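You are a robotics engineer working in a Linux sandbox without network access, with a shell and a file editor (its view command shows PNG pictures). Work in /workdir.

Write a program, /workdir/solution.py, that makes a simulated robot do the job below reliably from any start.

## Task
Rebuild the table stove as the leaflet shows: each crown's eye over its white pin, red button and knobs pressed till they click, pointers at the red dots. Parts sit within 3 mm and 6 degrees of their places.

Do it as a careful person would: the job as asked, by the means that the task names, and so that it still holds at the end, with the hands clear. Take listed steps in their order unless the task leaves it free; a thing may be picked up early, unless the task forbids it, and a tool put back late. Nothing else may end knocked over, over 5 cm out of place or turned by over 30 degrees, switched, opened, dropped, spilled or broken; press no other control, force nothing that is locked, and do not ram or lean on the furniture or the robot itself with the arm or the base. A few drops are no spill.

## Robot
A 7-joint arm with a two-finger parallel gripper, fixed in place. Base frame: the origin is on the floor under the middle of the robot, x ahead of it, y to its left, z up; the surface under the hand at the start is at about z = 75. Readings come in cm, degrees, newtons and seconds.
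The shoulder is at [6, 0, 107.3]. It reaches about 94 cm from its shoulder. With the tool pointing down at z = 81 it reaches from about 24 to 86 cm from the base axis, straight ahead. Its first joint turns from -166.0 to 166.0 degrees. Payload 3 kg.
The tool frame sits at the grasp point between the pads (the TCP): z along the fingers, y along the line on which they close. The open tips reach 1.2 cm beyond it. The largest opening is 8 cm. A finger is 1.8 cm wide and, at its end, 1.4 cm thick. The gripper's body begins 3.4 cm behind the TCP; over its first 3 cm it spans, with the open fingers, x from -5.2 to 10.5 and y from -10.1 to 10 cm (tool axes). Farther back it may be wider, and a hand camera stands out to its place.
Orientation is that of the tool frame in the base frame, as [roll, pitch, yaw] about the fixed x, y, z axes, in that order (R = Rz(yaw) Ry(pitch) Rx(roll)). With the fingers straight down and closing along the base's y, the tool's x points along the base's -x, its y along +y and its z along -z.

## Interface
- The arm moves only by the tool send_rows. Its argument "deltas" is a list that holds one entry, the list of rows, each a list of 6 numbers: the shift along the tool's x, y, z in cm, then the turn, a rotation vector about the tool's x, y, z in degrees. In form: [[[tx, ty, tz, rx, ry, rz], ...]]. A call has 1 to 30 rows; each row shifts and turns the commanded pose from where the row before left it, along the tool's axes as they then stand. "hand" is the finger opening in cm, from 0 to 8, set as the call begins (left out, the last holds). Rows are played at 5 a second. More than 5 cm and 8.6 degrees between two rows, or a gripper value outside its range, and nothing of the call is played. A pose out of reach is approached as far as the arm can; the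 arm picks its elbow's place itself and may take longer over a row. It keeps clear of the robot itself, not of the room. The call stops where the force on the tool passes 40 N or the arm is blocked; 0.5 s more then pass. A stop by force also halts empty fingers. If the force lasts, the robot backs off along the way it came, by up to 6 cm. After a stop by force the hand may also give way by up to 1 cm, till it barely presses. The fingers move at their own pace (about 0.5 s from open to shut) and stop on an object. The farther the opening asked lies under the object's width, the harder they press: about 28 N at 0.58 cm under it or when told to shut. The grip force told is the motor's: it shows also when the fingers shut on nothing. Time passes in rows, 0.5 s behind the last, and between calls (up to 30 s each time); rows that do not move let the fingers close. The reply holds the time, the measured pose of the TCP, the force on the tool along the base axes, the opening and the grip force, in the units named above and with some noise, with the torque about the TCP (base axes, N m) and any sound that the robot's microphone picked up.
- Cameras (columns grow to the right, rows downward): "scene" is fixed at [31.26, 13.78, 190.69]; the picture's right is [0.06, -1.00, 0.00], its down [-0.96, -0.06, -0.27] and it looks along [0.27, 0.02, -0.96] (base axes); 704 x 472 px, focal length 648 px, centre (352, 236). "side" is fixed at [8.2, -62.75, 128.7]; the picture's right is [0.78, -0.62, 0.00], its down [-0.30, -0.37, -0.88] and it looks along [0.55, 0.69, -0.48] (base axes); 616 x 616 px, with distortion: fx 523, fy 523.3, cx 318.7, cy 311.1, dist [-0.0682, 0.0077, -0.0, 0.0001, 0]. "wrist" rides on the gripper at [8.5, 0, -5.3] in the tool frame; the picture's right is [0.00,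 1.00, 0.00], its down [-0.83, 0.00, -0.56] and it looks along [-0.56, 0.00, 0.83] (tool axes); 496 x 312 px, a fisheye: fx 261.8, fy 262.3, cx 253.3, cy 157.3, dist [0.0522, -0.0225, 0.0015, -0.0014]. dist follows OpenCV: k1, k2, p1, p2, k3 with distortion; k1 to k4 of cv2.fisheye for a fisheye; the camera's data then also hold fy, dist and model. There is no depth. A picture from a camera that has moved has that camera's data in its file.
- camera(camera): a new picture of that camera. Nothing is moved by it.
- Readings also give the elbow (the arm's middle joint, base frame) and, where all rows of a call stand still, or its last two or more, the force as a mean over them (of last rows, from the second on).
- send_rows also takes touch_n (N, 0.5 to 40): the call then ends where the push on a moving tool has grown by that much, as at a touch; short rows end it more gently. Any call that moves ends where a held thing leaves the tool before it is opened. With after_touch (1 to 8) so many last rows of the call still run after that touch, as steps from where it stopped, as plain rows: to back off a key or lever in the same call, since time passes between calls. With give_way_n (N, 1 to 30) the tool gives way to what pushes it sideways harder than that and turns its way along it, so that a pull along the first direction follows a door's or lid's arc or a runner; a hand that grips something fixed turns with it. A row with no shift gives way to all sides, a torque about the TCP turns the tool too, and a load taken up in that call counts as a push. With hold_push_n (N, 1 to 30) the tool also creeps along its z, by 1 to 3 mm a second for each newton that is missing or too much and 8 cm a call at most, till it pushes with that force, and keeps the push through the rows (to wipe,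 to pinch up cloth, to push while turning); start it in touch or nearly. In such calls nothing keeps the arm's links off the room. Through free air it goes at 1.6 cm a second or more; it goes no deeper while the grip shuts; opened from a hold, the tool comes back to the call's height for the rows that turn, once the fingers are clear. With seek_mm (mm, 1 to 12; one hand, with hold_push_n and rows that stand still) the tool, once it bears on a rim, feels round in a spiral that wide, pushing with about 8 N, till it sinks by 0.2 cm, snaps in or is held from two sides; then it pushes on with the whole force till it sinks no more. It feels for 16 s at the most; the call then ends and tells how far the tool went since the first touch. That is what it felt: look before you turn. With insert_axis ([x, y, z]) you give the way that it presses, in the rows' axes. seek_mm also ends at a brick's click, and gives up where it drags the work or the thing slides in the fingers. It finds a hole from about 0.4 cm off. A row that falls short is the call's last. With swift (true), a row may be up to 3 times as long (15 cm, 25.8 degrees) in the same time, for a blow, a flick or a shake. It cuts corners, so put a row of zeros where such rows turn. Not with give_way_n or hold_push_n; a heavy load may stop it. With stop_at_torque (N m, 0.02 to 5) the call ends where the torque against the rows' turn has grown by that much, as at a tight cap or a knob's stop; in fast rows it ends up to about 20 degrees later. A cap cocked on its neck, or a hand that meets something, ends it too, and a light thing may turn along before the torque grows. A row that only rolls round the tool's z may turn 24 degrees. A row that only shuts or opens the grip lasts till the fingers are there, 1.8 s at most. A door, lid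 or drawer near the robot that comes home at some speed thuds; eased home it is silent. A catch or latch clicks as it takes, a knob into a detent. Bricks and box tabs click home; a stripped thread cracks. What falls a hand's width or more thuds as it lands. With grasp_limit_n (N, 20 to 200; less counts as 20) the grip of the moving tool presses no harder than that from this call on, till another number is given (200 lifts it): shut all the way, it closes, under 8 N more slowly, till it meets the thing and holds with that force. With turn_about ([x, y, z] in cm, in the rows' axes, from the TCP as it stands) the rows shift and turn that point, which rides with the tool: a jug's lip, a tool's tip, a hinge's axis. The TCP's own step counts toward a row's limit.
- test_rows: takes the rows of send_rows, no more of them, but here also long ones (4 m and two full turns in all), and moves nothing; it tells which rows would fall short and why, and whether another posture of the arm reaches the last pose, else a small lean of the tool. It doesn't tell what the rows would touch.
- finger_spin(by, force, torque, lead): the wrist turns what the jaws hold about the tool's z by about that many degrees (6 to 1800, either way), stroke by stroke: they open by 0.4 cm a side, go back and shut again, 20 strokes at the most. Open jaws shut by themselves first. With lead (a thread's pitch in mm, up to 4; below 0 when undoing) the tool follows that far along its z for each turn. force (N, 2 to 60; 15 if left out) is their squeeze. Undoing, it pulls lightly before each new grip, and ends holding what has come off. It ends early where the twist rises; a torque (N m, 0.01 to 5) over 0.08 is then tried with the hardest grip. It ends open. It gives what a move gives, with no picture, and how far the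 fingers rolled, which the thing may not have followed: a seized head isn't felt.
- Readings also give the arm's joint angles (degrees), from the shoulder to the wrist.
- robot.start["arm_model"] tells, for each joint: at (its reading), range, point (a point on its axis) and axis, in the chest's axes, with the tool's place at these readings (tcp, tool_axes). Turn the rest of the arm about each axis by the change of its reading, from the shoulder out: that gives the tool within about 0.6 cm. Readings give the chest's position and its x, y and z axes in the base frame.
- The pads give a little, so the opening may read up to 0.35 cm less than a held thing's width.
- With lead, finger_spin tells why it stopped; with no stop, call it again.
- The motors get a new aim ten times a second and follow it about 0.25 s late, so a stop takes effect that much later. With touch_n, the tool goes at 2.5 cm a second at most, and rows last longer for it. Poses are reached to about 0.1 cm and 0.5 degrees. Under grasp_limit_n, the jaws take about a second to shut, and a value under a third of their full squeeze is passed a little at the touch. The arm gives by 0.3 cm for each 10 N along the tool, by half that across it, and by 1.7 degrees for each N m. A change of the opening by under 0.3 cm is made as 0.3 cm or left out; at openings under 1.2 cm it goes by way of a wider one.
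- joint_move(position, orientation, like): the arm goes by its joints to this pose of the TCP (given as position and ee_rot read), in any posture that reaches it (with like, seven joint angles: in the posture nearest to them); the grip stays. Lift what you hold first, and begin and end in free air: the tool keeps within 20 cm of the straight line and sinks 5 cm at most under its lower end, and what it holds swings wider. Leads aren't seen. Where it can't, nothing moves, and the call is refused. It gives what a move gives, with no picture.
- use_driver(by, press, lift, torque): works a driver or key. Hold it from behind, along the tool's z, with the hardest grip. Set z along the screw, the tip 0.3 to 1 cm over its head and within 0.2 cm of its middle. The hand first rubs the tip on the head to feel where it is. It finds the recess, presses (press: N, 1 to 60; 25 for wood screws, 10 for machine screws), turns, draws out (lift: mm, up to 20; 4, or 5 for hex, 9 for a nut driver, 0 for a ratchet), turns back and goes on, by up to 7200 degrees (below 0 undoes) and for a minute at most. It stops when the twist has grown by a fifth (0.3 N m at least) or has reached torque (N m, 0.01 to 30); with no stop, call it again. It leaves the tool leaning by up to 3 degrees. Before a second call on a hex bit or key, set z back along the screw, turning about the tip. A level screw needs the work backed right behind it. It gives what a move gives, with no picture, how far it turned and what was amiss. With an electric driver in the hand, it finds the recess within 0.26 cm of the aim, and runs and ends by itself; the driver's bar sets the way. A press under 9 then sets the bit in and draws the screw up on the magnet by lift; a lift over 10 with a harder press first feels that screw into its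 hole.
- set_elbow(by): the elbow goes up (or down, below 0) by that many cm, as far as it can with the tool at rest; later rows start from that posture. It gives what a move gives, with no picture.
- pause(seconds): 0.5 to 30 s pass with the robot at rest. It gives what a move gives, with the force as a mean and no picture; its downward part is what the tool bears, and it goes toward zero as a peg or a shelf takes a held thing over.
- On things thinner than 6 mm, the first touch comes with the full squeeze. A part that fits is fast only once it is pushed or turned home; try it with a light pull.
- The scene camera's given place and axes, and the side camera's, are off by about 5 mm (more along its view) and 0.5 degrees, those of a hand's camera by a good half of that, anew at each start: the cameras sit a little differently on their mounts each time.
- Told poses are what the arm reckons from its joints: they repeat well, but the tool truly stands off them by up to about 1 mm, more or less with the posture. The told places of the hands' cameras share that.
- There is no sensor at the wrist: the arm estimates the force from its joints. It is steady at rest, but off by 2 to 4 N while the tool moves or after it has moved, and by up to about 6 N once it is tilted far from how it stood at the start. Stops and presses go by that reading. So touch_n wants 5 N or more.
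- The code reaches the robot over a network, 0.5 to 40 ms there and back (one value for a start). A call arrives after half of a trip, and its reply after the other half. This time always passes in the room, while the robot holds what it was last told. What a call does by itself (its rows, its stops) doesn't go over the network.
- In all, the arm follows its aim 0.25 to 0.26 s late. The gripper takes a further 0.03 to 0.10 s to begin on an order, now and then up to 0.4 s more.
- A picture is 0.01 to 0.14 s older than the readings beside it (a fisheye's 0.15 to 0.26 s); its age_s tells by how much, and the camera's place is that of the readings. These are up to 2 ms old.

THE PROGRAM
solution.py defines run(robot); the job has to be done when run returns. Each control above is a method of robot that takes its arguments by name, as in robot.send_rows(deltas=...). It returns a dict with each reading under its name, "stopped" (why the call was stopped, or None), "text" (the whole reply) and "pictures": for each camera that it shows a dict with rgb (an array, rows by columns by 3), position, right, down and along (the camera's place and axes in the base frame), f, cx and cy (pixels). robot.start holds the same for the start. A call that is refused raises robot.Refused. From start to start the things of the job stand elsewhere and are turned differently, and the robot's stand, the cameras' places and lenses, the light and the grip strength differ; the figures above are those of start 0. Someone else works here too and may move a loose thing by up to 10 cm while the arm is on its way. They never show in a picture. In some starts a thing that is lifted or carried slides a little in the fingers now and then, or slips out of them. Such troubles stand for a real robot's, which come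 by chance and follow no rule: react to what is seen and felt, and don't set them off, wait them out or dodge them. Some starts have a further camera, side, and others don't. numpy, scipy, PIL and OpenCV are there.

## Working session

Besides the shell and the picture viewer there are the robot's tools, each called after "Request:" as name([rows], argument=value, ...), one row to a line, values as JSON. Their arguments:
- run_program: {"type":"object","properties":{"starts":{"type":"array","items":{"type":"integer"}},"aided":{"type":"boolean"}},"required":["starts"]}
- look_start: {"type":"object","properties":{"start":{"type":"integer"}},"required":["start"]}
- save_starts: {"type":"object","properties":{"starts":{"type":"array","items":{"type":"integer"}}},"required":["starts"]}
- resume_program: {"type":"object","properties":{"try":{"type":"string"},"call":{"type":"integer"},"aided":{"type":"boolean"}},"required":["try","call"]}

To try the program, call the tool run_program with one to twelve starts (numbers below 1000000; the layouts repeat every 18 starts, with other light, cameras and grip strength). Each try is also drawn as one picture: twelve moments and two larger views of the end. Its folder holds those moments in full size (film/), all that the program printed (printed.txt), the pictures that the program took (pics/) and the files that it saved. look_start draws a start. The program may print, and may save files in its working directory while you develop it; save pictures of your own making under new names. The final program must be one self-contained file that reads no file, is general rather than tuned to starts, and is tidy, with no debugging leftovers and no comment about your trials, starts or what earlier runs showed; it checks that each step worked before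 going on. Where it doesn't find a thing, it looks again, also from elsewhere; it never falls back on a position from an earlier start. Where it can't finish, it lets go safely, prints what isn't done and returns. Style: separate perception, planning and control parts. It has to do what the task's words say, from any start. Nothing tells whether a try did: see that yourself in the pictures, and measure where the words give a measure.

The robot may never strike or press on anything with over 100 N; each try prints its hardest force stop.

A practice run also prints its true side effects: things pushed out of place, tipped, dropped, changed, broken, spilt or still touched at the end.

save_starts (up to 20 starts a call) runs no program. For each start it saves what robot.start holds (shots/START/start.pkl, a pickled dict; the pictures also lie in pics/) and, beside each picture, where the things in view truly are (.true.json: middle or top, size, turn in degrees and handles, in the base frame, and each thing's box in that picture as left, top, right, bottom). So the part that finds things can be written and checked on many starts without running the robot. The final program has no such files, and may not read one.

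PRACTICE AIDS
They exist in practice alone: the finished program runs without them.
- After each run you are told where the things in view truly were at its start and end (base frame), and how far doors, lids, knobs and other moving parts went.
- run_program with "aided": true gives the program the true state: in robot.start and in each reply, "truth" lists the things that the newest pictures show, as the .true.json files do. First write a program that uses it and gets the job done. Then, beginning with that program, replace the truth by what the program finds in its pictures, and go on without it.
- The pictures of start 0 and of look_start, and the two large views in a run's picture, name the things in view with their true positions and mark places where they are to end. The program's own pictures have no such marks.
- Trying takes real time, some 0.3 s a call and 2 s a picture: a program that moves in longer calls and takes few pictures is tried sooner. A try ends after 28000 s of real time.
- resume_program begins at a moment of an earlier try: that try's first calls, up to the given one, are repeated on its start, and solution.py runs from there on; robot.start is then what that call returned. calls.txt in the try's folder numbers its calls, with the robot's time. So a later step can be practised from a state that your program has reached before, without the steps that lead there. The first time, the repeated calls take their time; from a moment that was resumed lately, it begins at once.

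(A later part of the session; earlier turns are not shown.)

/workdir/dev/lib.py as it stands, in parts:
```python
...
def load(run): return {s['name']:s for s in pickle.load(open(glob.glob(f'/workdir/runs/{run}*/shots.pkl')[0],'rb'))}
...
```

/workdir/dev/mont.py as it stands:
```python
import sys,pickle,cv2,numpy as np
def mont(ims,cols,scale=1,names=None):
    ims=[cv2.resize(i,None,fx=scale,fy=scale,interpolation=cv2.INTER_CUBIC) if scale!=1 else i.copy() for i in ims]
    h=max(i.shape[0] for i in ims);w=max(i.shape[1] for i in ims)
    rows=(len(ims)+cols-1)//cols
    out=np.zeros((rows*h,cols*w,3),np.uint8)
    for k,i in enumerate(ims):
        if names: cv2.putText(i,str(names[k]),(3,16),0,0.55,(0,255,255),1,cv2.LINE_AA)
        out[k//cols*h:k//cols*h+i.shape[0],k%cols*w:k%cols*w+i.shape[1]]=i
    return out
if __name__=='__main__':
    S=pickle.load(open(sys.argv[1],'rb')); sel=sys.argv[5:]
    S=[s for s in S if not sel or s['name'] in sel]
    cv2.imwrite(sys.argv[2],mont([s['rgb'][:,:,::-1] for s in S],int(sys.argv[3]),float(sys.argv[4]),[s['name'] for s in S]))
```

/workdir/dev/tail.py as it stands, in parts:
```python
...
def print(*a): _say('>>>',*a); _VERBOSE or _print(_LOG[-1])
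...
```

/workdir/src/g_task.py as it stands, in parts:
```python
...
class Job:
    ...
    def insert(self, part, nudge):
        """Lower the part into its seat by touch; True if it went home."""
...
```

```bash
cd /workdir; cut -c1-230 runs/023_start4/log.txt
```

```text
#0 t0 find_stove 0.87 (62.30 20.55 80.31 yaw 0.0 lean 2.1)
#19 t35 calibrate 6 views stove (63.37 20.07 81.16 yaw -0.1 lean 2.2) corr [0.09 -0.00 0.05 | -0.1 0.1 0.1] rates [0.84, 0.86, 0.81, 0.77, 0.83, 0.84]
#21 t42 take_stock left drip ring (55.87 -26.16 75.24 yaw 0.0 lean 9.8); right drip ring (61.56 51.21 76.11 yaw 0.0 lean 1.2); large crown (81.92 39.63 76.20 yaw -114.9 lean 0.6); small crown (81.70 -7.66 76.20 yaw -63.5 lean 0.1)
#27 t60   fit in track_board score 0.65 change [-0.01 0.40 -0.00 | -0.0 0.0 -0.1]
#27 t60   identify 2 views score 0.84 marks 1.00 (55.97 -26.05 75.86 yaw -1.1 lean 10.2)
#27 t60   fit in find_near score 0.44 change [-0.04 -0.00 -0.20 | 2.1 -1.2 0.0]
#27 t60 examine left drip ring at [ 55.8 -26.3  76. ] -> True (55.97 -26.05 75.86 yaw 54.1 lean 10.2)
#27 t60 plan_grasp left drip ring cost 0.0 [0.00 -5.86 1.96 | 15.0 0.0 0.0] head 55 lean 18 reach 59.2 bend 55 roll -96
#31 t65   turn in approach score 0.76 marks 1.00 change [0.03 0.06 -0.03 | -0.2 0.1 -0.1]
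#38 t74 find_in_hand score 0.72 change [0.02 -0.09 -0.03 | 0.5 1.8 0.0] width 0.29
#43 t84 find_in_hand score 0.67 change [-0.01 0.08 0.08 | -0.6 -0.1 0.0] width 0.29
#43 t84   fit in track_stove score 0.77 change [-0.05 -0.04 -0.02 | -0.0 -0.1 0.0]
#47 t87 find_in_hand score 0.68 change [-0.01 -0.00 -0.03 | -0.2 -0.1 0.2] width 0.29
#47 t87   fit in track_stove score 0.70 change [0.02 -0.01 -0.01 | 0.0 -0.0 0.0]
#51 t93    ! stopped in row 10: the force on the tool changed by as much  None [53.56, 29.17, 82.59] [-1.1, -0.7, 3.0] 0.29 
#51 t93 insert left drip ring True left [0.11 -0.02 -0.00 | -0.2 -0.1 0.2] head -171 lean 30 reach 51.7 bend 53 roll -124 j7 -122.1
#56 t99   fit in track_stove score 0.76 change [-0.02 -0.03 -0.03 | -0.0 0.0 0.0]
#56 t99   turn in sits_well score 0.67 marks 1.00 change [0.11 -0.05 -0.07 | 0.1 -0.1 0.0]
#56 t99 sits_well left drip ring True 1v [0.11 -0.05 -0.07 | 0.1 -0.1 0.0] sight 0.76
#56 t99 advance ==== left drip ring True
#63 t108   fit in track_board score 0.80 change [0.16 -0.44 -0.00 | -0.0 0.0 0.0]
#63 t108   identify 2 views score 0.74 marks 1.00 (61.47 51.05 76.17 yaw -0.1 lean 0.3)
#63 t108   fit in find_near score 0.74 change [0.00 0.00 -0.03 | -0.2 0.1 -0.0]
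#63 t108 examine right drip ring at [61.6 51.2 76.9] -> True (61.47 51.05 76.17 yaw -106.2 lean 0.2)
#63 t108 plan_grasp right drip ring cost 0.0 [0.00 -5.86 1.96 | 0.0 -23.5 178.5] head 84 lean 15 reach 61.0 bend 33 roll -18
#67 t113   turn in approach score 0.78 marks 1.00 change [-0.01 0.02 -0.07 | -0.0 0.5 -0.1]
#75 t123 find_in_hand score 0.67 change [-0.36 0.00 -0.06 | -0.3 1.7 0.3] width 0.21
#80 t129 find_in_hand score 0.65 change [-0.02 0.01 -0.01 | 0.4 -0.2 -0.2] width 0.21
#80 t129   fit in track_stove score 0.83 change [-0.02 0.08 -0.05 | 0.2 -0.0 -0.0]
#84 t133 find_in_hand score 0.69 change [0.01 -0.03 0.04 | 0.1 -0.1 -0.3] width 0.21
#84 t133   fit in track_stove score 0.73 change [-0.01 -0.01 0.00 | 0.0 -0.0 0.0]
#88 t139    ! stopped in row 11: the force on the tool changed by as much  None [71.31, 29.22, 83.19] [0.2, -1.7, 1.7] 0.21 
#88 t139 insert right drip ring True left [0.06 0.06 0.11 | -0.3 -0.1 -0.1] head 9 lean 29 reach 66.1 bend 67 roll 36 j7 26.3
#93 t145   fit in track_stove score 0.78 change [0.01 0.00 0.01 | -0.0 0.0 0.0]
#93 t145   turn in sits_well score 0.73 marks 1.00 change [-0.07 -0.01 -0.10 | 0.0 -0.1 0.0]
#93 t145 sits_well right drip ring True 1v [-0.07 -0.01 -0.10 | 0.0 -0.1 0.0] sight 0.75
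#93 t145 advance ==== right drip ring True
#100 t153   fit in track_board score 0.75 change [-0.17 -0.14 -0.00 | -0.0 0.0 -0.1]
#100 t153   identify 2 views score 0.67 marks 0.67 (81.94 39.61 76.10 yaw -115.3 lean 0.6)
#100 t153   fit in find_near score 0.67 change [0.02 -0.01 -0.10 | 0.1 0.1 0.1]
#100 t153 examine large crown at [81.9 39.6 77.2] -> True (81.93 39.60 76.10 yaw -115.2 lean 0.1)
#100 t153 plan_grasp large crown cost 1.2 [0.42 -0.24 2.25 | 6.3 23.4 -29.6] head -145 lean 24 reach 70.1 bend 31 roll -192
#105 t164   turn in approach score 0.63 marks 0.62 change [0.03 0.01 0.13 | -0.1 0.1 -0.2]
#111 t172    ! stopped in row 6: the held thing left the tool; the commande None [81.57, 39.29, 81.42] [-0.5, 0.8, -1.5] 0.07 
#111 t172 >>> The large crown: it slipped out of the fingers.
#121 t187   fit in track_board score 0.78 change [-0.00 -0.04 -0.00 | -0.0 -0.0 -0.0]
#121 t187   identify 2 views score 0.70 marks 0.76 (81.75 39.78 76.10 yaw -115.3 lean 0.6)
#121 t187   fit in find_near score 0.70 change [0.01 -0.01 -0.09 | 0.2 0.1 0.1]
#121 t187 examine large crown at [82.  39.6 77.2] -> True (81.73 39.77 76.11 yaw -115.2 lean 0.2)
#130 t200   fit in track_stove score 0.78 change [0.07 -0.01 0.10 | -0.1 0.1 -0.1]
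#130 t200   turn in sits_well score 0.67 marks 1.00 change [-0.12 0.05 -0.06 | -0.4 -0.1 0.0]
#130 t200 sits_well right drip ring True 3v [-0.12 0.05 -0.06 | -0.4 -0.1 0.0] sight 0.84
#130 t200   turn in sits_well score 0.65 marks 1.00 change [0.13 -0.04 -0.07 | -0.0 0.3 -0.1]
#130 t200 sits_well left drip ring True 3v [0.13 -0.04 -0.07 | -0.0 0.3 -0.1] sight 0.80
#130 t200 inspect ==== ['large crown', 'small crown', 'large lid', 'small lid', 'left pan support', 'right pan support', 'left knob', 'right knob', 'red button']
#130 t200 plan_grasp large crown cost 1.2 [0.42 -0.24 2.25 | 6.3 23.4 -29.6] head -145 lean 24 reach 69.9 bend 30 roll -192
#134 t205   turn in approach score 0.62 marks 0.64 change [0.02 0.03 0.08 | 0.0 -0.0 -0.3]
#142 t215   turn in find_in_hand score 0.73 marks 0.77 change [-0.00 -0.00 0.00 | -0.0 0.0 -0.0]
#142 t215 find_in_hand score 0.73 change [0.01 0.02 0.15 | -0.1 0.4 0.0] width 5.54
#147 t226   turn in find_in_hand score 0.65 marks 0.69 change [0.00 0.00 -0.00 | 0.1 -0.1 0.0]
#147 t226 find_in_hand score 0.65 change [-0.03 0.00 -0.16 | 2.1 -1.1 -4.1] width 5.52
#147 t226   fit in track_stove score 0.65 change [-0.00 -0.05 -0.02 | 0.1 -0.0 0.0]
#151 t229   turn in find_in_hand score 0.56 marks 0.58 change [0.00 0.00 -0.00 | 0.0 -0.1 0.0]
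#151 t229 find_in_hand score 0.56 change [0.01 0.03 0.01 | -0.1 -0.2 0.1] width 5.52
#151 t229   fit in track_stove score 0.62 change [-0.02 -0.01 0.02 | 0.0 0.0 0.0]
#155 t236    ! stopped in row 14: the force on the tool changed by as much  None [54.94, 23.06, 83.65] [0.2, -0.5, 0.5] 5.52 
#155 t236 insert large crown True left [0.01 -0.02 -0.12 | 0.1 0.2 0.4] head -26 lean 22 reach 50.8 bend 52 roll 32 j7 20.9
#160 t242   fit in track_stove score 0.60 change [-0.00 0.00 0.02 | 0.1 -0.0 -0.0]
#160 t242   turn in sits_well score 0.62 marks 0.50 change [0.14 -0.01 -0.07 | 1.2 -2.5 -0.0]
#160 t242 sits_well large crown True 1v [0.14 -0.01 -0.07 | 1.2 -2.5 -0.0] sight 0.98
#160 t242 advance ==== large crown True
#166 t252   fit in track_board score 0.91 change [-0.33 0.43 0.00 | -0.0 0.0 0.0]
#166 t252   identify 2 views score 0.79 marks 0.61 (81.92 -7.52 76.14 yaw -65.7 lean 1.4)
#166 t252   fit in find_near score 0.78 change [0.02 -0.02 -0.04 | 0.3 0.1 0.0]
#166 t252 examine small crown at [81.7 -7.7 77.2] -> True (81.91 -7.55 76.16 yaw -65.6 lean 0.3)
#166 t252 plan_grasp small crown cost 0.3 [0.00 0.00 2.35 | 0.0 0.0 55.0] head -11 lean 0 reach 67.9 bend 53 roll 5
#170 t257   turn in approach score 0.80 marks 0.47 change [0.04 -0.03 -0.01 | 0.5 0.2 0.4]
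#177 t267   turn in find_in_hand score 0.88 marks 0.09 change [0.00 0.00 -0.00 | -0.0 -0.0 0.2]
#177 t267 find_in_hand score 0.88 change [-0.08 -0.04 -0.03 | 0.7 -0.9 0.7] width 4.1
#180 t272   turn in find_in_hand score 0.80 marks 0.17 change [0.00 0.00 -0.00 | 0.0 -0.1 -0.0]
#180 t272 find_in_hand score 0.80 change [0.09 -0.03 -0.01 | -0.2 0.2 0.2] width 4.1
#180 t272   fit in track_stove score 0.72 change [-0.04 0.07 -0.06 | -0.0 0.2 -0.0]
#183 t274   turn in find_in_hand score 0.90 marks 0.13 change [-0.00 0.00 -0.00 | 0.0 0.0 0.1]
#183 t274 find_in_hand score 0.90 change [-0.01 0.05 0.02 | 0.2 -0.5 0.5] width 4.1
#183 t274   fit in track_stove score 0.76 change [0.02 -0.03 0.01 | -0.0 0.1 -0.0]
#187 t281    ! stopped in row 14: the force on the tool changed by as much  None [72.0, 23.34, 84.38] [-0.9, 0.4, 0.7] 4.07 
#187 t281 insert small crown True left [0.02 0.04 -0.08 | -0.2 0.3 0.1] head 53 lean 3 reach 60.2 bend 43 roll -33 j7 -44.9
#192 t286   fit in track_stove score 0.76 change [-0.00 0.03 0.00 | 0.0 -0.1 0.0]
#192 t286   turn in sits_well score 0.64 marks 0.41 change [-0.01 0.06 -0.01 | 0.6 0.4 0.9]
#192 t286 sits_well small crown True 1v [-0.01 0.06 -0.01 | 0.6 0.4 0.9] sight 1.00
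#192 t286 advance ==== small crown True
#198 t293   fit in track_board score 0.72 change [0.43 -0.38 -0.00 | 0.0 -0.0 -0.2]
#198 t293   identify 2 views score 0.75 marks 1.00 (73.13 39.65 76.18 yaw -0.1 lean 1.9)
#198 t293   fit in find_near score 0.72 change [0.03 -0.01 -0.06 | 0.1 0.2 -0.0]
#198 t293 examine large lid at [73.2 39.6 76.9] -> True (73.16 39.64 76.14 yaw 158.2 lean 0.2)
#198 t293 plan_grasp large lid cost 0.2 [0.25 0.00 1.95 | 0.0 12.0 0.0] head -72 lean 12 reach 69.1 bend 55 roll 92
#202 t299   turn in approach score 0.64 marks 1.00 change [0.06 0.04 -0.06 | 0.4 0.5 0.1]
#210 t309 find_in_hand score 0.86 change [-0.04 0.01 0.02 | -0.7 0.3 -0.5] width 5.49
#214 t314 find_in_hand score 0.86 change [0.01 -0.01 0.01 | 0.3 -0.6 0.2] width 5.49
#214 t314   fit in track_stove score 0.72 change [0.01 -0.09 -0.02 | -0.1 -0.2 -0.1]
#218 t317 find_in_hand score 0.84 change [-0.06 -0.02 0.03 | 0.1 -0.5 -0.2] width 5.49
#218 t317   fit in track_stove score 0.70 change [0.01 0.00 -0.03 | -0.1 -0.1 0.0]
#222 t323    ! stopped in row 12: the force on the tool changed by as much  None [54.56, 22.95, 84.6] [-0.5, -0.2, 0.7] 5.49 
#222 t323 insert large lid True left [-0.01 -0.02 -0.17 | -0.2 -0.2 -0.1] head -59 lean 10 reach 44.8 bend 30 roll 66 j7 51.9
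#227 t328   fit in track_stove score 0.75 change [0.01 0.01 0.04 | 0.0 0.1 0.0]
#227 t328   turn in sits_well score 0.64 marks 1.00 change [0.02 -0.08 0.06 | 1.2 -0.1 0.0]
#227 t328 sits_well large lid True 1v [0.02 -0.08 0.06 | 1.2 -0.1 0.0] sight 1.00
#227 t328 advance ==== large lid True
#233 t336   fit in track_board score 0.76 change [-0.31 0.52 0.00 | -0.0 0.0 0.1]
#233 t336   identify 2 views score 0.87 marks 1.00 (73.15 -7.55 76.14 yaw 0.0 lean 0.9)
#233 t336   fit in find_near score 0.87 change [0.01 -0.00 -0.06 | 0.0 0.1 0.0]
#233 t336 examine small lid at [73.  -7.6 76.9] -> True (73.16 -7.55 76.14 yaw 166.4 lean 0.1)
#233 t336 plan_grasp small lid cost 0.0 [0.00 0.00 1.98 | 0.0 0.0 0.0] head 166 lean 0 reach 59.4 bend 39 roll -173
#237 t343   turn in approach score 0.70 marks 1.00 change [-0.02 -0.01 0.01 | 0.1 0.2 -0.0]
#244 t353 find_in_hand score 0.96 change [0.03 0.01 -0.31 | -0.1 0.4 0.0] width 4.04
#247 t361 find_in_hand score 0.84 change [-0.08 -0.01 0.05 | 0.1 -0.5 0.0] width 4.04
#247 t361   fit in track_stove score 0.69 change [-0.02 0.08 -0.10 | -0.1 0.0 0.0]
#250 t363 find_in_hand score 0.85 change [0.09 0.00 -0.03 | 0.3 0.4 0.0] width 4.04
#250 t363   fit in track_stove score 0.70 change [-0.01 -0.03 0.00 | 0.1 0.0 -0.0]
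#254 t369    ! stopped in row 12: the force on the tool changed by as much  None [71.95, 23.41, 85.55] [-0.5, -0.2, 0.9] 4.04 
#254 t369 insert small lid True left [0.03 0.01 -0.05 | 0.1 0.2 0.0] head -60 lean 2 reach 60.6 bend 45 roll 80 j7 60.8
#259 t375   fit in track_stove score 0.70 change [0.04 0.02 -0.01 | -0.1 -0.0 -0.0]
#259 t375   turn in sits_well score 0.60 marks 1.00 change [-0.16 0.30 0.26 | 3.4 0.9 0.0]
#259 t375 sits_well small lid False 1v [-0.16 0.30 0.26 | 3.4 0.9 0.0] sight 1.00
#268 t385   fit in track_stove score 0.70 change [-0.03 0.03 0.03 | 0.1 0.2 -0.0]
#268 t385   turn in sits_well score 0.57 marks 1.00 change [-0.05 0.12 -0.00 | 0.7 -0.7 -0.0]
#268 t385 sits_well small lid True 3v [-0.05 0.12 -0.00 | 0.7 -0.7 -0.0] sight 1.00
#268 t385 advance ==== small lid True
#274 t394   fit in track_board score 0.63 change [-0.05 0.23 -0.00 | 0.0 -0.0 0.1]
#274 t394   identify 2 views score 0.75 marks 0.63 (73.72 -25.00 75.68 yaw -3.9 lean 7.0)
#274 t394   fit in find_near score 0.62 change [0.00 -0.05 -0.46 | 5.5 -0.0 0.1]
#274 t394 examine left pan support at [ 73.5 -25.3  77.6] -> True (73.72 -25.00 75.68 yaw -3.9 lean 7.0)
#274 t394 plan_grasp left pan support cost 0.0 [4.63 4.63 3.95 | 0.0 0.0 45.0] head 41 lean 7 reach 67.7 bend 57 roll -63
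#278 t399   turn in approach score 0.74 marks 0.48 change [-0.09 -0.00 -0.03 | 0.3 -0.1 0.0]
#286 t410 find_in_hand score 0.74 change [-0.01 -0.03 0.08 | 0.3 -0.6 -0.2] width 0.67
#291 t419 find_in_hand score 0.71 change [0.00 0.01 0.01 | -0.1 0.2 0.1] width 0.67
#291 t419   fit in track_stove score 0.77 change [-0.03 -0.09 -0.02 | -0.0 -0.0 0.0]
#295 t422 find_in_hand score 0.71 change [0.04 -0.01 -0.00 | 0.1 0.1 0.1] width 0.67
#295 t422   fit in track_stove score 0.75 change [0.00 0.03 0.01 | 0.0 0.0 0.0]
#299 t429    ! stopped in row 12: the force on the tool changed by as much  None [58.93, 28.0, 84.9] [-0.9, -0.7, 0.0] 0.67 
#299 t429 insert left pan support True left [0.01 0.10 -0.07 | -0.1 -0.0 -0.1] head 45 lean 3 reach 50.3 bend 33 roll -16 j7 -29.0
#304 t435   fit in track_stove score 0.80 change [0.02 -0.01 -0.01 | 0.1 -0.0 -0.0]
#304 t435   turn in sits_well score 0.72 marks 0.43 change [-0.10 0.06 0.05 | 0.1 -0.0 0.1]
#304 t435 sits_well left pan support True 1v [-0.10 0.06 0.05 | 0.1 -0.0 0.1] sight 0.64
#304 t435 advance ==== left pan support True
#310 t442   fit in track_board score 0.54 change [0.39 0.20 0.00 | -0.0 0.0 0.1]
#310 t442   identify 2 views score 0.71 marks 0.61 (78.47 51.22 76.28 yaw 79.7 lean 0.3)
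#310 t442   fit in find_near score 0.71 change [0.00 -0.00 0.07 | 0.3 0.1 -0.0]
#310 t442 examine right pan support at [78.7 51.4 78.2] -> True (78.47 51.22 76.27 yaw 79.7 lean 0.3)
#310 t442 plan_grasp right pan support cost 0.4 [4.70 4.70 4.12 | -7.1 17.1 44.6] head -145 lean 18 reach 68.1 bend 35 roll -179
#314 t450   turn in approach score 0.77 marks 0.45 change [-0.06 0.02 -0.01 | -0.1 0.3 0.1]
#322 t460 find_in_hand score 0.74 change [0.03 -0.06 0.06 | -0.6 0.4 -0.3] width 0.67
#326 t467 find_in_hand score 0.70 change [-0.01 -0.05 0.01 | 0.1 0.2 0.1] width 0.67
#326 t467   fit in track_stove score 0.72 change [-0.03 0.01 0.01 | -0.2 0.1 -0.1]
#330 t470 find_in_hand score 0.69 change [0.04 0.02 0.01 | -0.2 0.0 -0.1] width 0.67
#330 t470   fit in track_stove score 0.72 change [-0.00 0.03 -0.02 | 0.0 0.0 -0.0]
#334 t477    ! stopped in row 12: the force on the tool changed by as much  None [67.37, 28.11, 85.45] [0.1, -0.6, -0.8] 0.67 
#334 t477 insert right pan support True left [0.01 -0.01 -0.10 | 0.1 0.5 -0.0] head 135 lean 21 reach 57.0 bend 39 roll -83 j7 -95.2
#339 t483   fit in track_stove score 0.73 change [0.04 -0.01 -0.00 | 0.0 -0.1 0.0]
#339 t483   turn in sits_well score 0.78 marks 0.48 change [0.07 0.05 0.03 | -0.1 -0.1 -0.1]
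#339 t483 sits_well right pan support True 1v [0.07 0.05 0.03 | -0.1 -0.1 -0.1] sight 0.77
#339 t483 advance ==== right pan support True
#348 t494   fit in track_board score 0.80 change [0.29 0.08 -0.00 | 0.0 -0.0 0.2]
#348 t494   identify 2 views score 0.79 marks 0.71 (61.48 -14.36 76.19 yaw -143.6 lean 0.4)
#348 t494   fit in find_near score 0.79 change [0.00 0.01 -0.01 | -0.1 0.0 -0.2]
#348 t494 examine left knob at [ 61.3 -14.4  76.6] -> True (61.48 -14.36 76.19 yaw -143.8 lean 0.1)
#348 t494 plan_grasp left knob cost 0.0 [0.00 0.13 2.74 | -4.7 4.7 89.9] head -54 lean 6 reach 50.9 bend 35 roll 33
#353 t502   turn in approach score 0.67 marks 0.54 change [-0.01 -0.00 0.01 | 0.0 0.3 0.3]
#361 t512   turn in find_in_hand score 0.75 marks 0.68 change [0.00 0.00 -0.00 | -0.1 -0.0 -0.0]
#361 t512 find_in_hand score 0.75 change [0.08 0.01 -0.04 | 0.0 -3.4 -0.6] width 1.2
#364 t519   turn in find_in_hand score 0.75 marks 0.70 change [0.00 0.00 0.00 | 0.0 -0.1 -0.1]
#364 t519 find_in_hand score 0.75 change [0.01 -0.05 0.03 | -0.0 1.7 -0.1] width 1.2
#364 t519   fit in track_stove score 0.80 change [0.08 -0.07 0.03 | 0.0 -0.1 0.1]
#368 t522   turn in find_in_hand score 0.73 marks 0.70 change [-0.00 0.00 -0.00 | -0.0 0.1 0.1]
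#368 t522 find_in_hand score 0.73 change [0.00 0.02 -0.02 | 0.2 -0.1 0.3] width 1.2
#368 t522   fit in track_stove score 0.85 change [-0.02 -0.02 0.00 | 0.0 0.0 -0.0]
#371 t529    ! stopped in row 19: the force on the tool changed by as much  None [54.49, 11.68, 83.72] [-1.0, -0.9, 2.9] 1.2 
#375 t532    ! None snap [54.54, 11.68, 83.56] [-7.4, -1.2, 13.9] 1.2 
#376 t533 insert left knob True left [-0.04 -0.02 0.02 | 0.0 0.7 -0.1] head 90 lean 5 reach 41.0 bend 25 roll -65 j7 -77.9
#381 t540   fit in track_stove score 0.80 change [-0.01 0.02 -0.01 | 0.1 -0.0 0.0]
#381 t540   turn in sits_well score 0.73 marks 0.61 change [-0.00 -0.01 0.04 | -0.1 -0.0 -0.3]
#381 t540 sits_well left knob True 1v [-0.00 -0.01 0.04 | -0.1 -0.0 -0.3] sight 1.00
#381 t540 advance ==== left knob True
#391 t551   fit in track_board score 0.68 change [0.15 -0.22 -0.00 | -0.0 -0.0 -0.0]
#391 t551   identify 2 views score 0.72 marks 0.61 (65.46 39.65 76.19 yaw -60.7 lean 0.2)
#391 t551   fit in find_near score 0.71 change [0.00 0.00 -0.01 | 0.0 0.1 -0.2]
#391 t551 examine right knob at [65.5 39.7 76.6] -> True (65.46 39.65 76.19 yaw -60.9 lean 0.1)
#391 t551 plan_grasp right knob cost 2.0 [-0.13 0.00 2.74 | -9.4 0.0 179.8] head 119 lean 6 reach 63.4 bend 46 roll -79
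#396 t559   turn in approach score 0.90 marks 0.87 change [-0.01 -0.01 -0.04 | 0.0 -0.3 0.1]
#403 t569   turn in find_in_hand score 0.87 marks 0.86 change [-0.00 -0.00 -0.00 | -0.1 -0.0 0.1]
#403 t569 find_in_hand score 0.87 change [0.10 0.01 0.00 | 0.3 -0.8 1.6] width 3.32
#408 t576   turn in find_in_hand score 0.79 marks 0.73 change [0.00 -0.00 0.00 | -0.0 0.0 0.0]
#408 t576 find_in_hand score 0.79 change [-0.07 0.03 0.03 | -0.0 0.5 -0.3] width 3.32
#408 t576   fit in track_stove score 0.79 change [0.00 0.05 0.02 | -0.1 0.0 -0.0]
#412 t579   turn in find_in_hand score 0.79 marks 0.73 change [-0.00 0.00 -0.00 | 0.0 -0.0 -0.0]
#412 t579 find_in_hand score 0.79 change [0.00 -0.01 -0.01 | -0.1 0.1 -0.1] width 3.32
#412 t579   fit in track_stove score 0.80 change [0.01 -0.01 0.00 | -0.0 0.0 -0.0]
#416 t587    ! stopped in row 20: the force on the tool changed by as much  None [72.01, 11.63, 84.34] [0.7, 0.6, 1.1] 3.32 
#423 t594    ! None snap [71.98, 11.64, 84.18] [-7.8, -1.0, 18.7] 3.32 
#424 t594 insert right knob True left [-0.02 -0.01 0.03 | 0.1 0.5 0.1] head 179 lean 8 reach 55.4 bend 30 roll -167 j7 -169.1
#429 t600   fit in track_stove score 0.79 change [0.02 0.01 0.01 | 0.0 0.0 0.0]
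#429 t600   turn in sits_well score 0.78 marks 0.75 change [0.00 0.00 -0.00 | 0.1 -1.0 -1.3]
#429 t600 sits_well right knob True 1v [0.00 0.00 -0.00 | 0.1 -1.0 -1.3] sight 1.00
#429 t600 advance ==== right knob True
#438 t611   fit in track_board score 0.89 change [-0.11 0.25 -0.00 | -0.0 0.0 -0.1]
#438 t611   identify 2 views score 0.56 marks 1.00 (53.22 -13.77 75.00 yaw 0.0 lean 2.1)
#438 t611   fit in find_near score 0.55 change [-0.02 -0.02 0.00 | 0.0 -0.0 0.0]
#438 t611   identify 2 views score 0.56 marks 1.00 (53.22 -13.77 75.00 yaw 0.0 lean 1.9)
#438 t611 examine red button at [ 52.9 -13.9  75.9] -> True (53.20 -13.78 75.00 yaw 20.8 lean 0.0)
#438 t611 plan_grasp red button cost 0.0 [0.13 0.00 1.74 | 0.0 6.0 0.0] head 1 lean 6 reach 43.6 bend 26 roll -13
#443 t619   turn in approach score 0.81 marks 1.00 change [-0.02 0.02 -0.05 | 0.1 -0.1 0.0]
#451 t629 find_in_hand score 0.97 change [-0.00 -0.03 0.21 | 0.3 -1.0 -0.0] width 1.71
#455 t634 find_in_hand score 0.96 change [0.06 -0.00 -0.00 | -0.1 0.6 -0.0] width 1.71
#455 t634   fit in track_stove score 0.87 change [-0.04 -0.02 -0.03 | 0.1 -0.0 -0.0]
#459 t637 find_in_hand score 0.93 change [0.03 0.01 0.00 | -0.1 -1.1 -0.0] width 1.71
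#459 t637   fit in track_stove score 0.84 change [0.04 0.01 -0.00 | 0.1 0.0 -0.0]
#462 t642    ! stopped in row 7: the force on the tool changed by as much a None [63.32, 11.63, 83.54] [-0.4, 0.6, -0.8] 1.71 
#463 t644    ! stopped in row 10: the force on the tool changed by as much  None [63.36, 11.65, 82.88] [-0.1, 0.2, 1.3] 1.71 
#466 t647    ! None snap [63.38, 11.61, 82.75] [-4.2, -3.6, 9.8] 1.69 
#467 t648 insert red button True left [0.07 -0.01 -0.06 | -0.1 -0.0 0.2] head 90 lean 5 reach 49.6 bend 31 roll -70 j7 -74.5
#472 t654   fit in track_stove score 0.77 change [-0.01 -0.00 0.00 | 0.0 -0.0 0.0]
#472 t654   turn in sits_well score 0.96 marks 1.00 change [0.00 0.06 -0.07 | 0.0 -0.1 0.0]
#472 t654 sits_well red button True 1v [0.00 0.06 -0.07 | 0.0 -0.1 0.0] sight 0.72
#472 t654 advance ==== red button True
#482 t668   fit in track_stove score 0.72 change [-0.03 0.01 0.01 | -0.1 -0.0 -0.1]
#482 t668   turn in sits_well score 0.90 marks 1.00 change [0.01 -0.01 -0.03 | -0.4 0.1 -0.0]
#482 t668 sits_well red button True 3v [0.01 -0.01 -0.03 | -0.4 0.1 -0.0] sight 0.71
#482 t668   turn in sits_well score 0.73 marks 0.64 change [0.02 0.01 -0.00 | 0.1 -0.4 -1.0]
#482 t668 sits_well right knob True 3v [0.02 0.01 -0.00 | 0.1 -0.4 -1.0] sight 1.00
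#482 t668   turn in sits_well score 0.69 marks 0.64 change [0.00 -0.01 -0.03 | -0.1 -0.0 1.2]
#482 t668 sits_well left knob True 3v [0.00 -0.01 -0.03 | -0.1 -0.0 1.2] sight 0.85
#482 t668   turn in sits_well score 0.65 marks 0.49 change [0.09 0.06 0.04 | -0.2 -0.0 -0.1]
#482 t668 sits_well right pan support True 3v [0.09 0.06 0.04 | -0.2 -0.0 -0.1] sight 0.94
#482 t668   turn in sits_well score 0.65 marks 0.47 change [-0.11 0.06 0.03 | -0.3 -0.1 -0.0]
#482 t668 sits_well left pan support True 3v [-0.11 0.06 0.03 | -0.3 -0.1 -0.0] sight 0.93
#482 t668   turn in sits_well score 0.60 marks 1.00 change [-0.05 0.14 0.03 | -2.4 0.8 -0.0]
#482 t668 sits_well small lid True 3v [-0.05 0.14 0.03 | -2.4 0.8 -0.0] sight 1.00
#482 t668   turn in sits_well score 0.54 marks 1.00 change [0.04 -0.05 -0.04 | 1.4 -1.1 -0.0]
#482 t668 sits_well large lid True 3v [0.04 -0.05 -0.04 | 1.4 -1.1 -0.0] sight 1.00
#482 t668   turn in sits_well score 0.55 marks 0.49 change [-0.02 0.01 0.33 | -0.6 0.4 -0.0]
#482 t668 sits_well small crown True 3v [-0.02 0.01 0.33 | -0.6 0.4 -0.0] sight 0.56
#482 t668   turn in sits_well score 0.54 marks 0.50 change [-0.04 -0.03 0.12 | -1.4 0.0 -1.2]
#482 t668 sits_well large crown True 3v [-0.04 -0.03 0.12 | -1.4 0.0 -1.2] sight 0.46
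#482 t668   turn in sits_well score 0.68 marks 1.00 change [-0.14 0.04 -0.12 | -0.0 -1.1 -0.0]
#482 t668 sits_well right drip ring True 3v [-0.14 0.04 -0.12 | -0.0 -1.1 -0.0] sight 0.69
#482 t668   turn in sits_well score 0.69 marks 1.00 change [0.13 -0.02 -0.11 | -0.2 0.4 0.0]
#482 t668 sits_well left drip ring True 3v [0.13 -0.02 -0.11 | -0.2 0.4 0.0] sight 0.72
#482 t668 inspect ==== []
#484 t682 >>> The stove is rebuilt.
#484 t682 cpu 55
```

```bash
cd /workdir && tail -n 42 runs/023_start6/log.txt | cut -c1-230; grep -n ">>>" -B14 runs/023_start12/log.txt | cut -c1-200 | head -40
```

```text
#259 t353 plan_grasp left pan support cost 0.0 [4.63 4.63 3.95 | 0.0 0.0 45.0] head 124 lean 7 reach 61.1 bend 45 roll -152
#263 t359   turn in approach score 0.70 marks 0.42 change [0.02 -0.01 0.02 | 0.1 -0.1 0.1]
#271 t369 find_in_hand score 0.76 change [0.08 0.03 -0.08 | 0.2 0.1 -0.4] width 0.67
#276 t377 find_in_hand score 0.50 change [0.06 -0.01 0.00 | -1.1 0.8 0.4] width 0.67
#276 t377   fit in track_stove score 0.64 change [-0.01 0.03 0.04 | 0.1 -0.1 0.0]
#280 t383 find_in_hand score 0.58 change [0.05 -0.03 -0.03 | 0.2 -0.3 1.0] width 0.67
#280 t383   fit in track_stove score 0.68 change [-0.00 0.05 0.05 | 0.1 -0.1 0.1]
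#285 t390 insert left pan support True left [-0.03 0.02 0.01 | 0.5 0.1 0.2] head -44 lean 1 reach 45.6 bend 33 roll 40 j7 22.3
#290 t395   fit in track_stove score 0.76 change [-0.01 0.01 0.16 | 0.6 0.0 0.0]
#290 t395   turn in sits_well score 0.69 marks 0.38 change [0.06 -0.03 -0.19 | 0.1 0.2 -0.6]
#290 t395 sits_well left pan support False 1v [0.06 -0.03 -0.19 | 0.1 0.2 -0.6] sight 0.64
#299 t406   fit in track_stove score 0.80 change [0.03 -0.07 -0.27 | -0.7 0.1 -0.2]
#299 t406   turn in sits_well score 0.64 marks 0.44 change [0.02 0.09 0.08 | -0.1 0.1 0.4]
#299 t406 sits_well left pan support True 3v [0.02 0.09 0.08 | -0.1 0.1 0.4] sight 0.97
#299 t406 advance ==== left pan support True
#300 t411    ! None None [68.43, 36.3, 94.28] [-1.8, -0.4, -1.4] 7.98 SHORT
#300 t411 >>> The right pan support: the arm fell short of its goal.
#301 t412    ! None None [68.47, 36.23, 95.4] [-1.0, -0.5, -2.0] 7.98 SHORT
#302 t412    ! None None [68.47, 36.21, 95.4] [-1.0, -0.7, -1.9] 7.98 SHORT
#302 t412 >>> The right pan support: the arm fell short of its goal.
#303 t413    ! None None [68.5, 36.07, 96.56] [-2.9, -1.1, -2.2] 7.98 SHORT
#304 t414    ! None None [68.5, 36.07, 96.57] [-2.9, -1.1, -2.2] 7.98 SHORT
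#304 t414 >>> The right pan support: the arm fell short of its goal.
#305 t415    ! None None [68.58, 35.93, 97.56] [-3.3, -0.7, -0.1] 7.98 SHORT
#306 t416    ! None None [68.69, 35.87, 97.53] [-3.1, -1.1, 0.7] 7.98 SHORT
#306 t416 >>> The right pan support: the arm fell short of its goal.
#307 t417    ! None None [68.67, 35.73, 98.53] [-2.0, -1.4, -1.6] 7.98 SHORT
#308 t417    ! None None [68.76, 35.7, 98.51] [-1.6, -0.6, -1.4] 7.98 SHORT
#308 t417 >>> The right pan support: the arm fell short of its goal.
#309 t418    ! None None [68.86, 35.54, 99.44] [-0.6, 0.0, -1.4] 7.98 SHORT
#310 t419    ! None None [68.93, 35.54, 99.45] [-0.4, 0.8, -1.0] 7.98 SHORT
#310 t419 >>> The right pan support: the arm fell short of its goal.
#311 t420    ! None None [69.02, 35.39, 100.47] [-1.3, 0.9, -1.8] 7.98 SHORT
#312 t421    ! None None [69.0, 35.37, 100.35] [-0.8, 0.8, -1.4] 7.98 SHORT
#312 t421 >>> The right pan support: the arm fell short of its goal.
#313 t421    ! None None [69.1, 35.38, 100.24] [-0.5, 1.1, 0.0] 7.98 SHORT
#313 t421 >>> The right pan support: the arm fell short of its goal.
#314 t422    ! None None [69.2, 35.36, 100.24] [-1.1, 1.1, -0.2] 7.98 SHORT
#314 t422 >>> The right pan support: the arm fell short of its goal.
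#314 t422 >>> Stopped: too many attempts have failed.
#314 t422 >>> Not done: right pan support, left knob, right knob, red button.
#314 t422 cpu 36
30-#86 t140   fit in track_stove score 0.72 change [0.03 -0.02 -0.01 | -0.0 -0.0 0.0]
31-#91 t146 insert right drip ring True left [-0.09 -0.04 0.07 | 0.0 -0.1 -0.4] head 70 lean 29 reach 66.6 bend 83 roll -69 j7 -72.1
32-#96 t152   fit in track_stove score 0.77 change [-0.00 0.01 -0.01 | 0.0 -0.0 0.0]
33-#96 t152   turn in sits_well score 0.70 marks 1.00 change [-0.07 0.01 -0.09 | -0.1 0.2 0.0]
34-#96 t152 sits_well right drip ring True 1v [-0.07 0.01 -0.09 | -0.1 0.2 0.0] sight 0.75
35-#96 t152 advance ==== right drip ring True
36-#103 t160   fit in track_board score 0.92 change [0.21 0.03 -0.00 | 0.0 0.0 -0.0]
37-#103 t160   identify 2 views score 0.66 marks 0.59 (76.86 44.55 76.26 yaw -114.5 lean 0.7)
38-#103 t160   fit in find_near score 0.65 change [-0.02 -0.00 0.05 | 0.1 -0.2 0.1]
39-#103 t160 examine large crown at [76.8 44.7 77.2] -> True (76.86 44.57 76.25 yaw -114.4 lean 0.2)
40-#103 t160 plan_grasp large crown cost 0.6 [0.21 -0.25 2.30 | 18.1 -8.5 129.0] head 16 lean 16 reach 70.4 bend 43 roll 22
41-#107 t165   turn in approach score 0.77 marks 0.18 change [0.01 -0.01 -0.04 | -0.3 -0.2 -0.3]
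42-#115 t174   turn in find_in_hand score 0.70 marks 0.47 change [-0.01 0.02 -0.01 | 0.0 -0.2 147.8]
43-#115 t174 find_in_hand score 0.70 change [-0.55 0.14 0.19 | 40.2 0.3 142.0] width 5.44
44:#115 t174 >>> The large crown: it can't be seated as it is held.
```

```bash
cd /workdir && export OMP_NUM_THREADS=1 OPENBLAS_NUM_THREADS=1; cat dev/lib.py; cat > dev/r2.py <<'E'
import sys; sys.path.insert(0,'dev')
import pickle
log=pickle.load(open(f'runs/{sys.argv[1]}/rec.pkl','rb'))
for i in range(int(sys.argv[2]),int(sys.argv[3])+1):
    n,k,o=log[i]
    print(i,n,{a:b for a,b in k.items() if a!='deltas'},len(k['deltas'][0]) if 'deltas' in k else '', o['text'][:700].replace('\n',' | '))
E
python dev/r2.py 023_start6 296 303
```

```text
import glob,pickle,sys,os,time
sys.path.insert(0,'/workdir/dev')
from mont import mont
for f in sorted(glob.glob('/workdir/src/*.py')): exec(compile(open(f).read(),f,'exec'))
def load(run): return {s['name']:s for s in pickle.load(open(glob.glob(f'/workdir/runs/{run}*/shots.pkl')[0],'rb'))}
def draw(view,items,centre=None,size=None,sc=3,gamma=0.65):
    im=(255*(view.rgb[:,:,::-1]/255.)**gamma).astype(np.uint8)
    o=np.zeros(2)
    if centre is not None:
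        c=view.project(np.array(centre,float)); o=np.round(c-size/2)
        im=cv2.warpAffine(im,np.float32([[1,0,-o[0]],[0,1,-o[1]]]),(size,size))
    im=cv2.resize(im,None,fx=sc,fy=sc,interpolation=cv2.INTER_CUBIC)
    for m,T in items:
        ol=Outline(m,T,view,3.0)
        if not len(ol.points): continue
        ol.search(T,2.0); ms=ol.misses(T)
        for p,me,d in zip(ol.pixels(T),ol.merit,ms):
            col=(0,255,0) if me>0.4 and abs(d)<0.7 else (0,0,255)
            q=((p-o+0.5)*sc-0.5)*8
            cv2.circle(im,(int(q[0]),int(q[1])),6,col,-1,cv2.LINE_AA,3)
    return im
def rect(view,T,half,res):
    hx,hy=(half,half) if np.isscalar(half) else half
    X,Y=np.meshgrid(np.arange(-hx,hx,res),np.arange(hy,-hy,-res))
    return np.clip(sample(view.rgb,view.project(carry(T,np.stack([X,Y,0*X],-1))))[:,:,::-1],0,255).astype(np.uint8)
import json
def st(i): return pickle.load(open(f'/workdir/shots/{i}/start.pkl','rb'))
def truth(i):
    d={}
    for f in glob.glob(f'/workdir/shots/{i}/pics/*.true.json'):
        for t in json.load(open(f))['things']: d[(t['name'],tuple(t['centre']))]=t
    return list(d.values())
def tool_of(p): return pose(p['tcp'],Rotation.from_euler('xyz',p['ee_rot'],degrees=True).as_matrix())
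def P(T): return f"({T[0,3]:.2f} {T[1,3]:.2f} {T[2,3]:.2f} yaw {yaw_of(T):.1f} lean {lean_of(T):.1f})"
def U(T): u=untwist(T); return f"[{u[0]:.2f} {u[1]:.2f} {u[2]:.2f} | {np.degrees(u[3]):.1f} {np.degrees(u[4]):.1f} {np.degrees(u[5]):.1f}]"
def place_of(i):
    d=pickle.load(open('/workdir/dev/places.pkl','rb'))[i]; w=Workplace(); w.stove,w.board,w.leaflet=d['stove'],d['board'],d['leaflet']
    for p,T in zip(w.parts,d['parts']): p.pose=T
    return w
def desc(sh,T):
    p=Posture(sh,T); l,h=lean_and_heading(T); return f"head {h:.0f} lean {np.degrees(np.linalg.norm(l)):.0f} reach {p.reach:.1f} bend {p.bend:.0f} swiv {p.swivel:.0f} roll {p.roll:.0f}"
import re
class Rec:
    def __init__(s,run):
        s.dir=glob.glob(f'/workdir/runs/{run}*')[0]; s.log=pickle.load(open(s.dir+'/rec.pkl','rb')); s.txt=open(s.dir+'/log.txt').read()
        m=re.findall(r'corr \[(.*?)\]',s.txt); u=np.array(m[-1].replace('|','').split(),float) if m else np.zeros(6); s.corr=twist(np.r_[u[:3],np.radians(u[3:])])
    def state(s,i):
        while 'position' not in s.log[i][2]: i-=1
        return s.log[i][2]
    def tool(s,i): r=s.state(i); return pose(r['position'],Rotation.from_euler('xyz',r['ee_rot'],degrees=True).as_matrix())
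    def pics(s,a,b): return [i for i in range(a,min(b+1,len(s.log))) if s.log[i][0]=='camera']
    def view(s,i):
        (n,p),=s.log[i][2]['pictures'].items(); p=dict(p); p['rgb']=cv2.imdecode(p['rgb'],1)
        return View(p,s.corr).behind([(finger_shadow(s.state(i)['grip_width']),s.tool(i))]) if n=='wrist' else View(p)
def grid(ims,n,path='/workdir/v/a.png'):
    ims=list(ims)
    while len(ims)%n: ims.append(0*ims[0])
    cv2.imwrite(path,np.vstack([np.hstack(ims[i:i+n]) for i in range(0,len(ims),n)]))
class Replay:
    class Refused(Exception): pass
    class End(Exception): pass
    def __init__(s,run,upto=10**9):
        s.rec=Rec(run); s.i=0; s.upto=upto; s.start=s._dec(s.rec.log[0][2])
    def _dec(s,o):
        o=dict(o)
        if 'pictures' in o: o['pictures']={n:{**p,'rgb':cv2.imdecode(p['rgb'],1)} for n,p in o['pictures'].items()}
        return o
    def __getattr__(s,n):
        def call(**k):
            s.i+=1
            if s.i>s.upto or s.rec.log[s.i][0]!=n: raise Replay.End(f'{s.i} {n}')
            return s._dec(s.rec.log[s.i][2])
        return call
296 camera {'camera': 'wrist'}  taken
297 send_rows {} 12 clock: 405.3 | position: [58.42, -1.13, 99.22] | ee_rot: [179.9, 0.0, -45.0] | force: [-1.5, -1.7, 1.1] | ft_torque: [0.09, -0.05, 0.27] | grip_width: 7.98 | finger_force: 0.1 | joint angles: [94.7, -26.3, -92.0, 127.3, -32.2, 56.3, -113.3] | elbow: [15.39, -13.51, 135.5] | joints allow a turn about the tool's z of: [250.0, -110.0] | chest position: [0.01, -0.0, 107.29] | chest axes: [[1.0, 0.0, 0.0], [0.0, 1.0, 0.0], [0.0, 0.0, 1.0]]
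298 send_rows {} 3 clock: 406.4 | position: [58.42, -1.15, 99.23] | ee_rot: [-180.0, 0.0, -45.3] | force: [-1.4, -1.8, 1.2] | mean force: [-1.44, -1.83, 1.1] | ft_torque: [0.03, 0.02, 0.32] | grip_width: 7.98 | finger_force: 0.0 | joint angles: [94.6, -26.2, -92.0, 127.4, -32.2, 56.2, -113.1] | elbow: [15.39, -13.51, 135.5] | joints allow a turn about the tool's z of: [250.0, -110.0] | chest position: [0.01, -0.0, 107.29] | chest axes: [[1.0, 0.0, 0.0], [0.0, 1.0, 0.0], [0.0, 0.0, 1.0]]
299 camera {'camera': 'wrist'}  taken
300 send_rows {} 13 clock: 410.8 | position: [68.43, 36.3, 94.28] | ee_rot: [180.0, 0.1, -120.8] | force: [-1.8, -0.4, -1.4] | ft_torque: [-0.07, -0.08, 0.09] | grip_width: 7.98 | finger_force: 0.1 | joint angles: [163.7, -80.9, -89.9, 76.8, -81.2, 92.0, 1.5] | elbow: [38.31, -0.79, 112.31] | out of reach, approached as far as the arm can: row 11 (row 11: joint 1 at its end (1 is at the shoulder); short by 0.3 cm and 1.0 degrees) | joints allow a turn about the tool's z of: [110.0, -210.0] | chest position: [0.01, -0.0, 107.29] | chest axes: [[1.0, -0.0001, 0.0], [0.0001, 1.0, 0.0], [0.0, 0.0, 1.0]]
301 send_rows {} 4 clock: 411.8 | position: [68.47, 36.23, 95.4] | ee_rot: [-179.9, -0.1, -120.5] | force: [-1.0, -0.5, -2.0] | ft_torque: [-0.11, 0.0, 0.14] | grip_width: 7.98 | finger_force: 0.0 | joint angles: [163.9, -77.6, -92.1, 76.4, -77.6, 90.9, 0.7] | elbow: [38.02, -0.69, 113.78] | out of reach, approached as far as the arm can: row 2 (row 2: joint 1 at its end (1 is at the shoulder); short by 0.9 cm and 0.0 degrees) | joints allow a turn about the tool's z of: [110.0, -210.0] | chest position: [0.01, -0.0, 107.29] | chest axes: [[1.0, 0.0, 0.0], [0.0, 1.0, 0.0], [0.0, 0.0, 1.0]]
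302 send_rows {} 3 clock: 412.5 | position: [68.47, 36.21, 95.4] | ee_rot: [-179.9, -0.1, -120.5] | force: [-1.0, -0.7, -1.9] | ft_torque: [-0.05, 0.01, 0.14] | grip_width: 7.98 | finger_force: 0.0 | joint angles: [163.9, -77.6, -92.1, 76.4, -77.6, 90.9, 0.7] | elbow: [38.02, -0.69, 113.78] | out of reach, approached as far as the arm can: row 1 (row 1: joint 1 at its end (1 is at the shoulder); short by 2.6 cm and 5.0 degrees) | joints allow a turn about the tool's z of: [110.0, -210.0] | chest position: [0.01, -0.0, 107.29] | chest axes: [[1.0, 0.0, 0.0], [0.0, 1.0, 0.0], [0.0, 0.0, 1.0]]
303 send_rows {} 4 clock: 413.4 | position: [68.5, 36.07, 96.56] | ee_rot: [-180.0, 0.0, -120.5] | force: [-2.9, -1.1, -2.2] | ft_torque: [0.05, -0.23, 0.09] | grip_width: 7.98 | finger_force: 0.1 | joint angles: [163.9, -76.8, -91.6, 76.0, -76.9, 91.7, 0.4] | elbow: [37.92, -0.59, 114.31] | out of reach, approached as far as the arm can: row 2 (row 2: joint 1 at its end (1 is at the shoulder); short by 0.9 cm and 0.0 degrees) | joints allow a turn about the tool's z of: [110.0, -210.0] | chest position: [0.01, -0.0, 107.29] | chest axes: [[1.0, 0.0, 0.0], [0.0, 1.0, 0.0], [0.0, 0.0, 1.0]]
```

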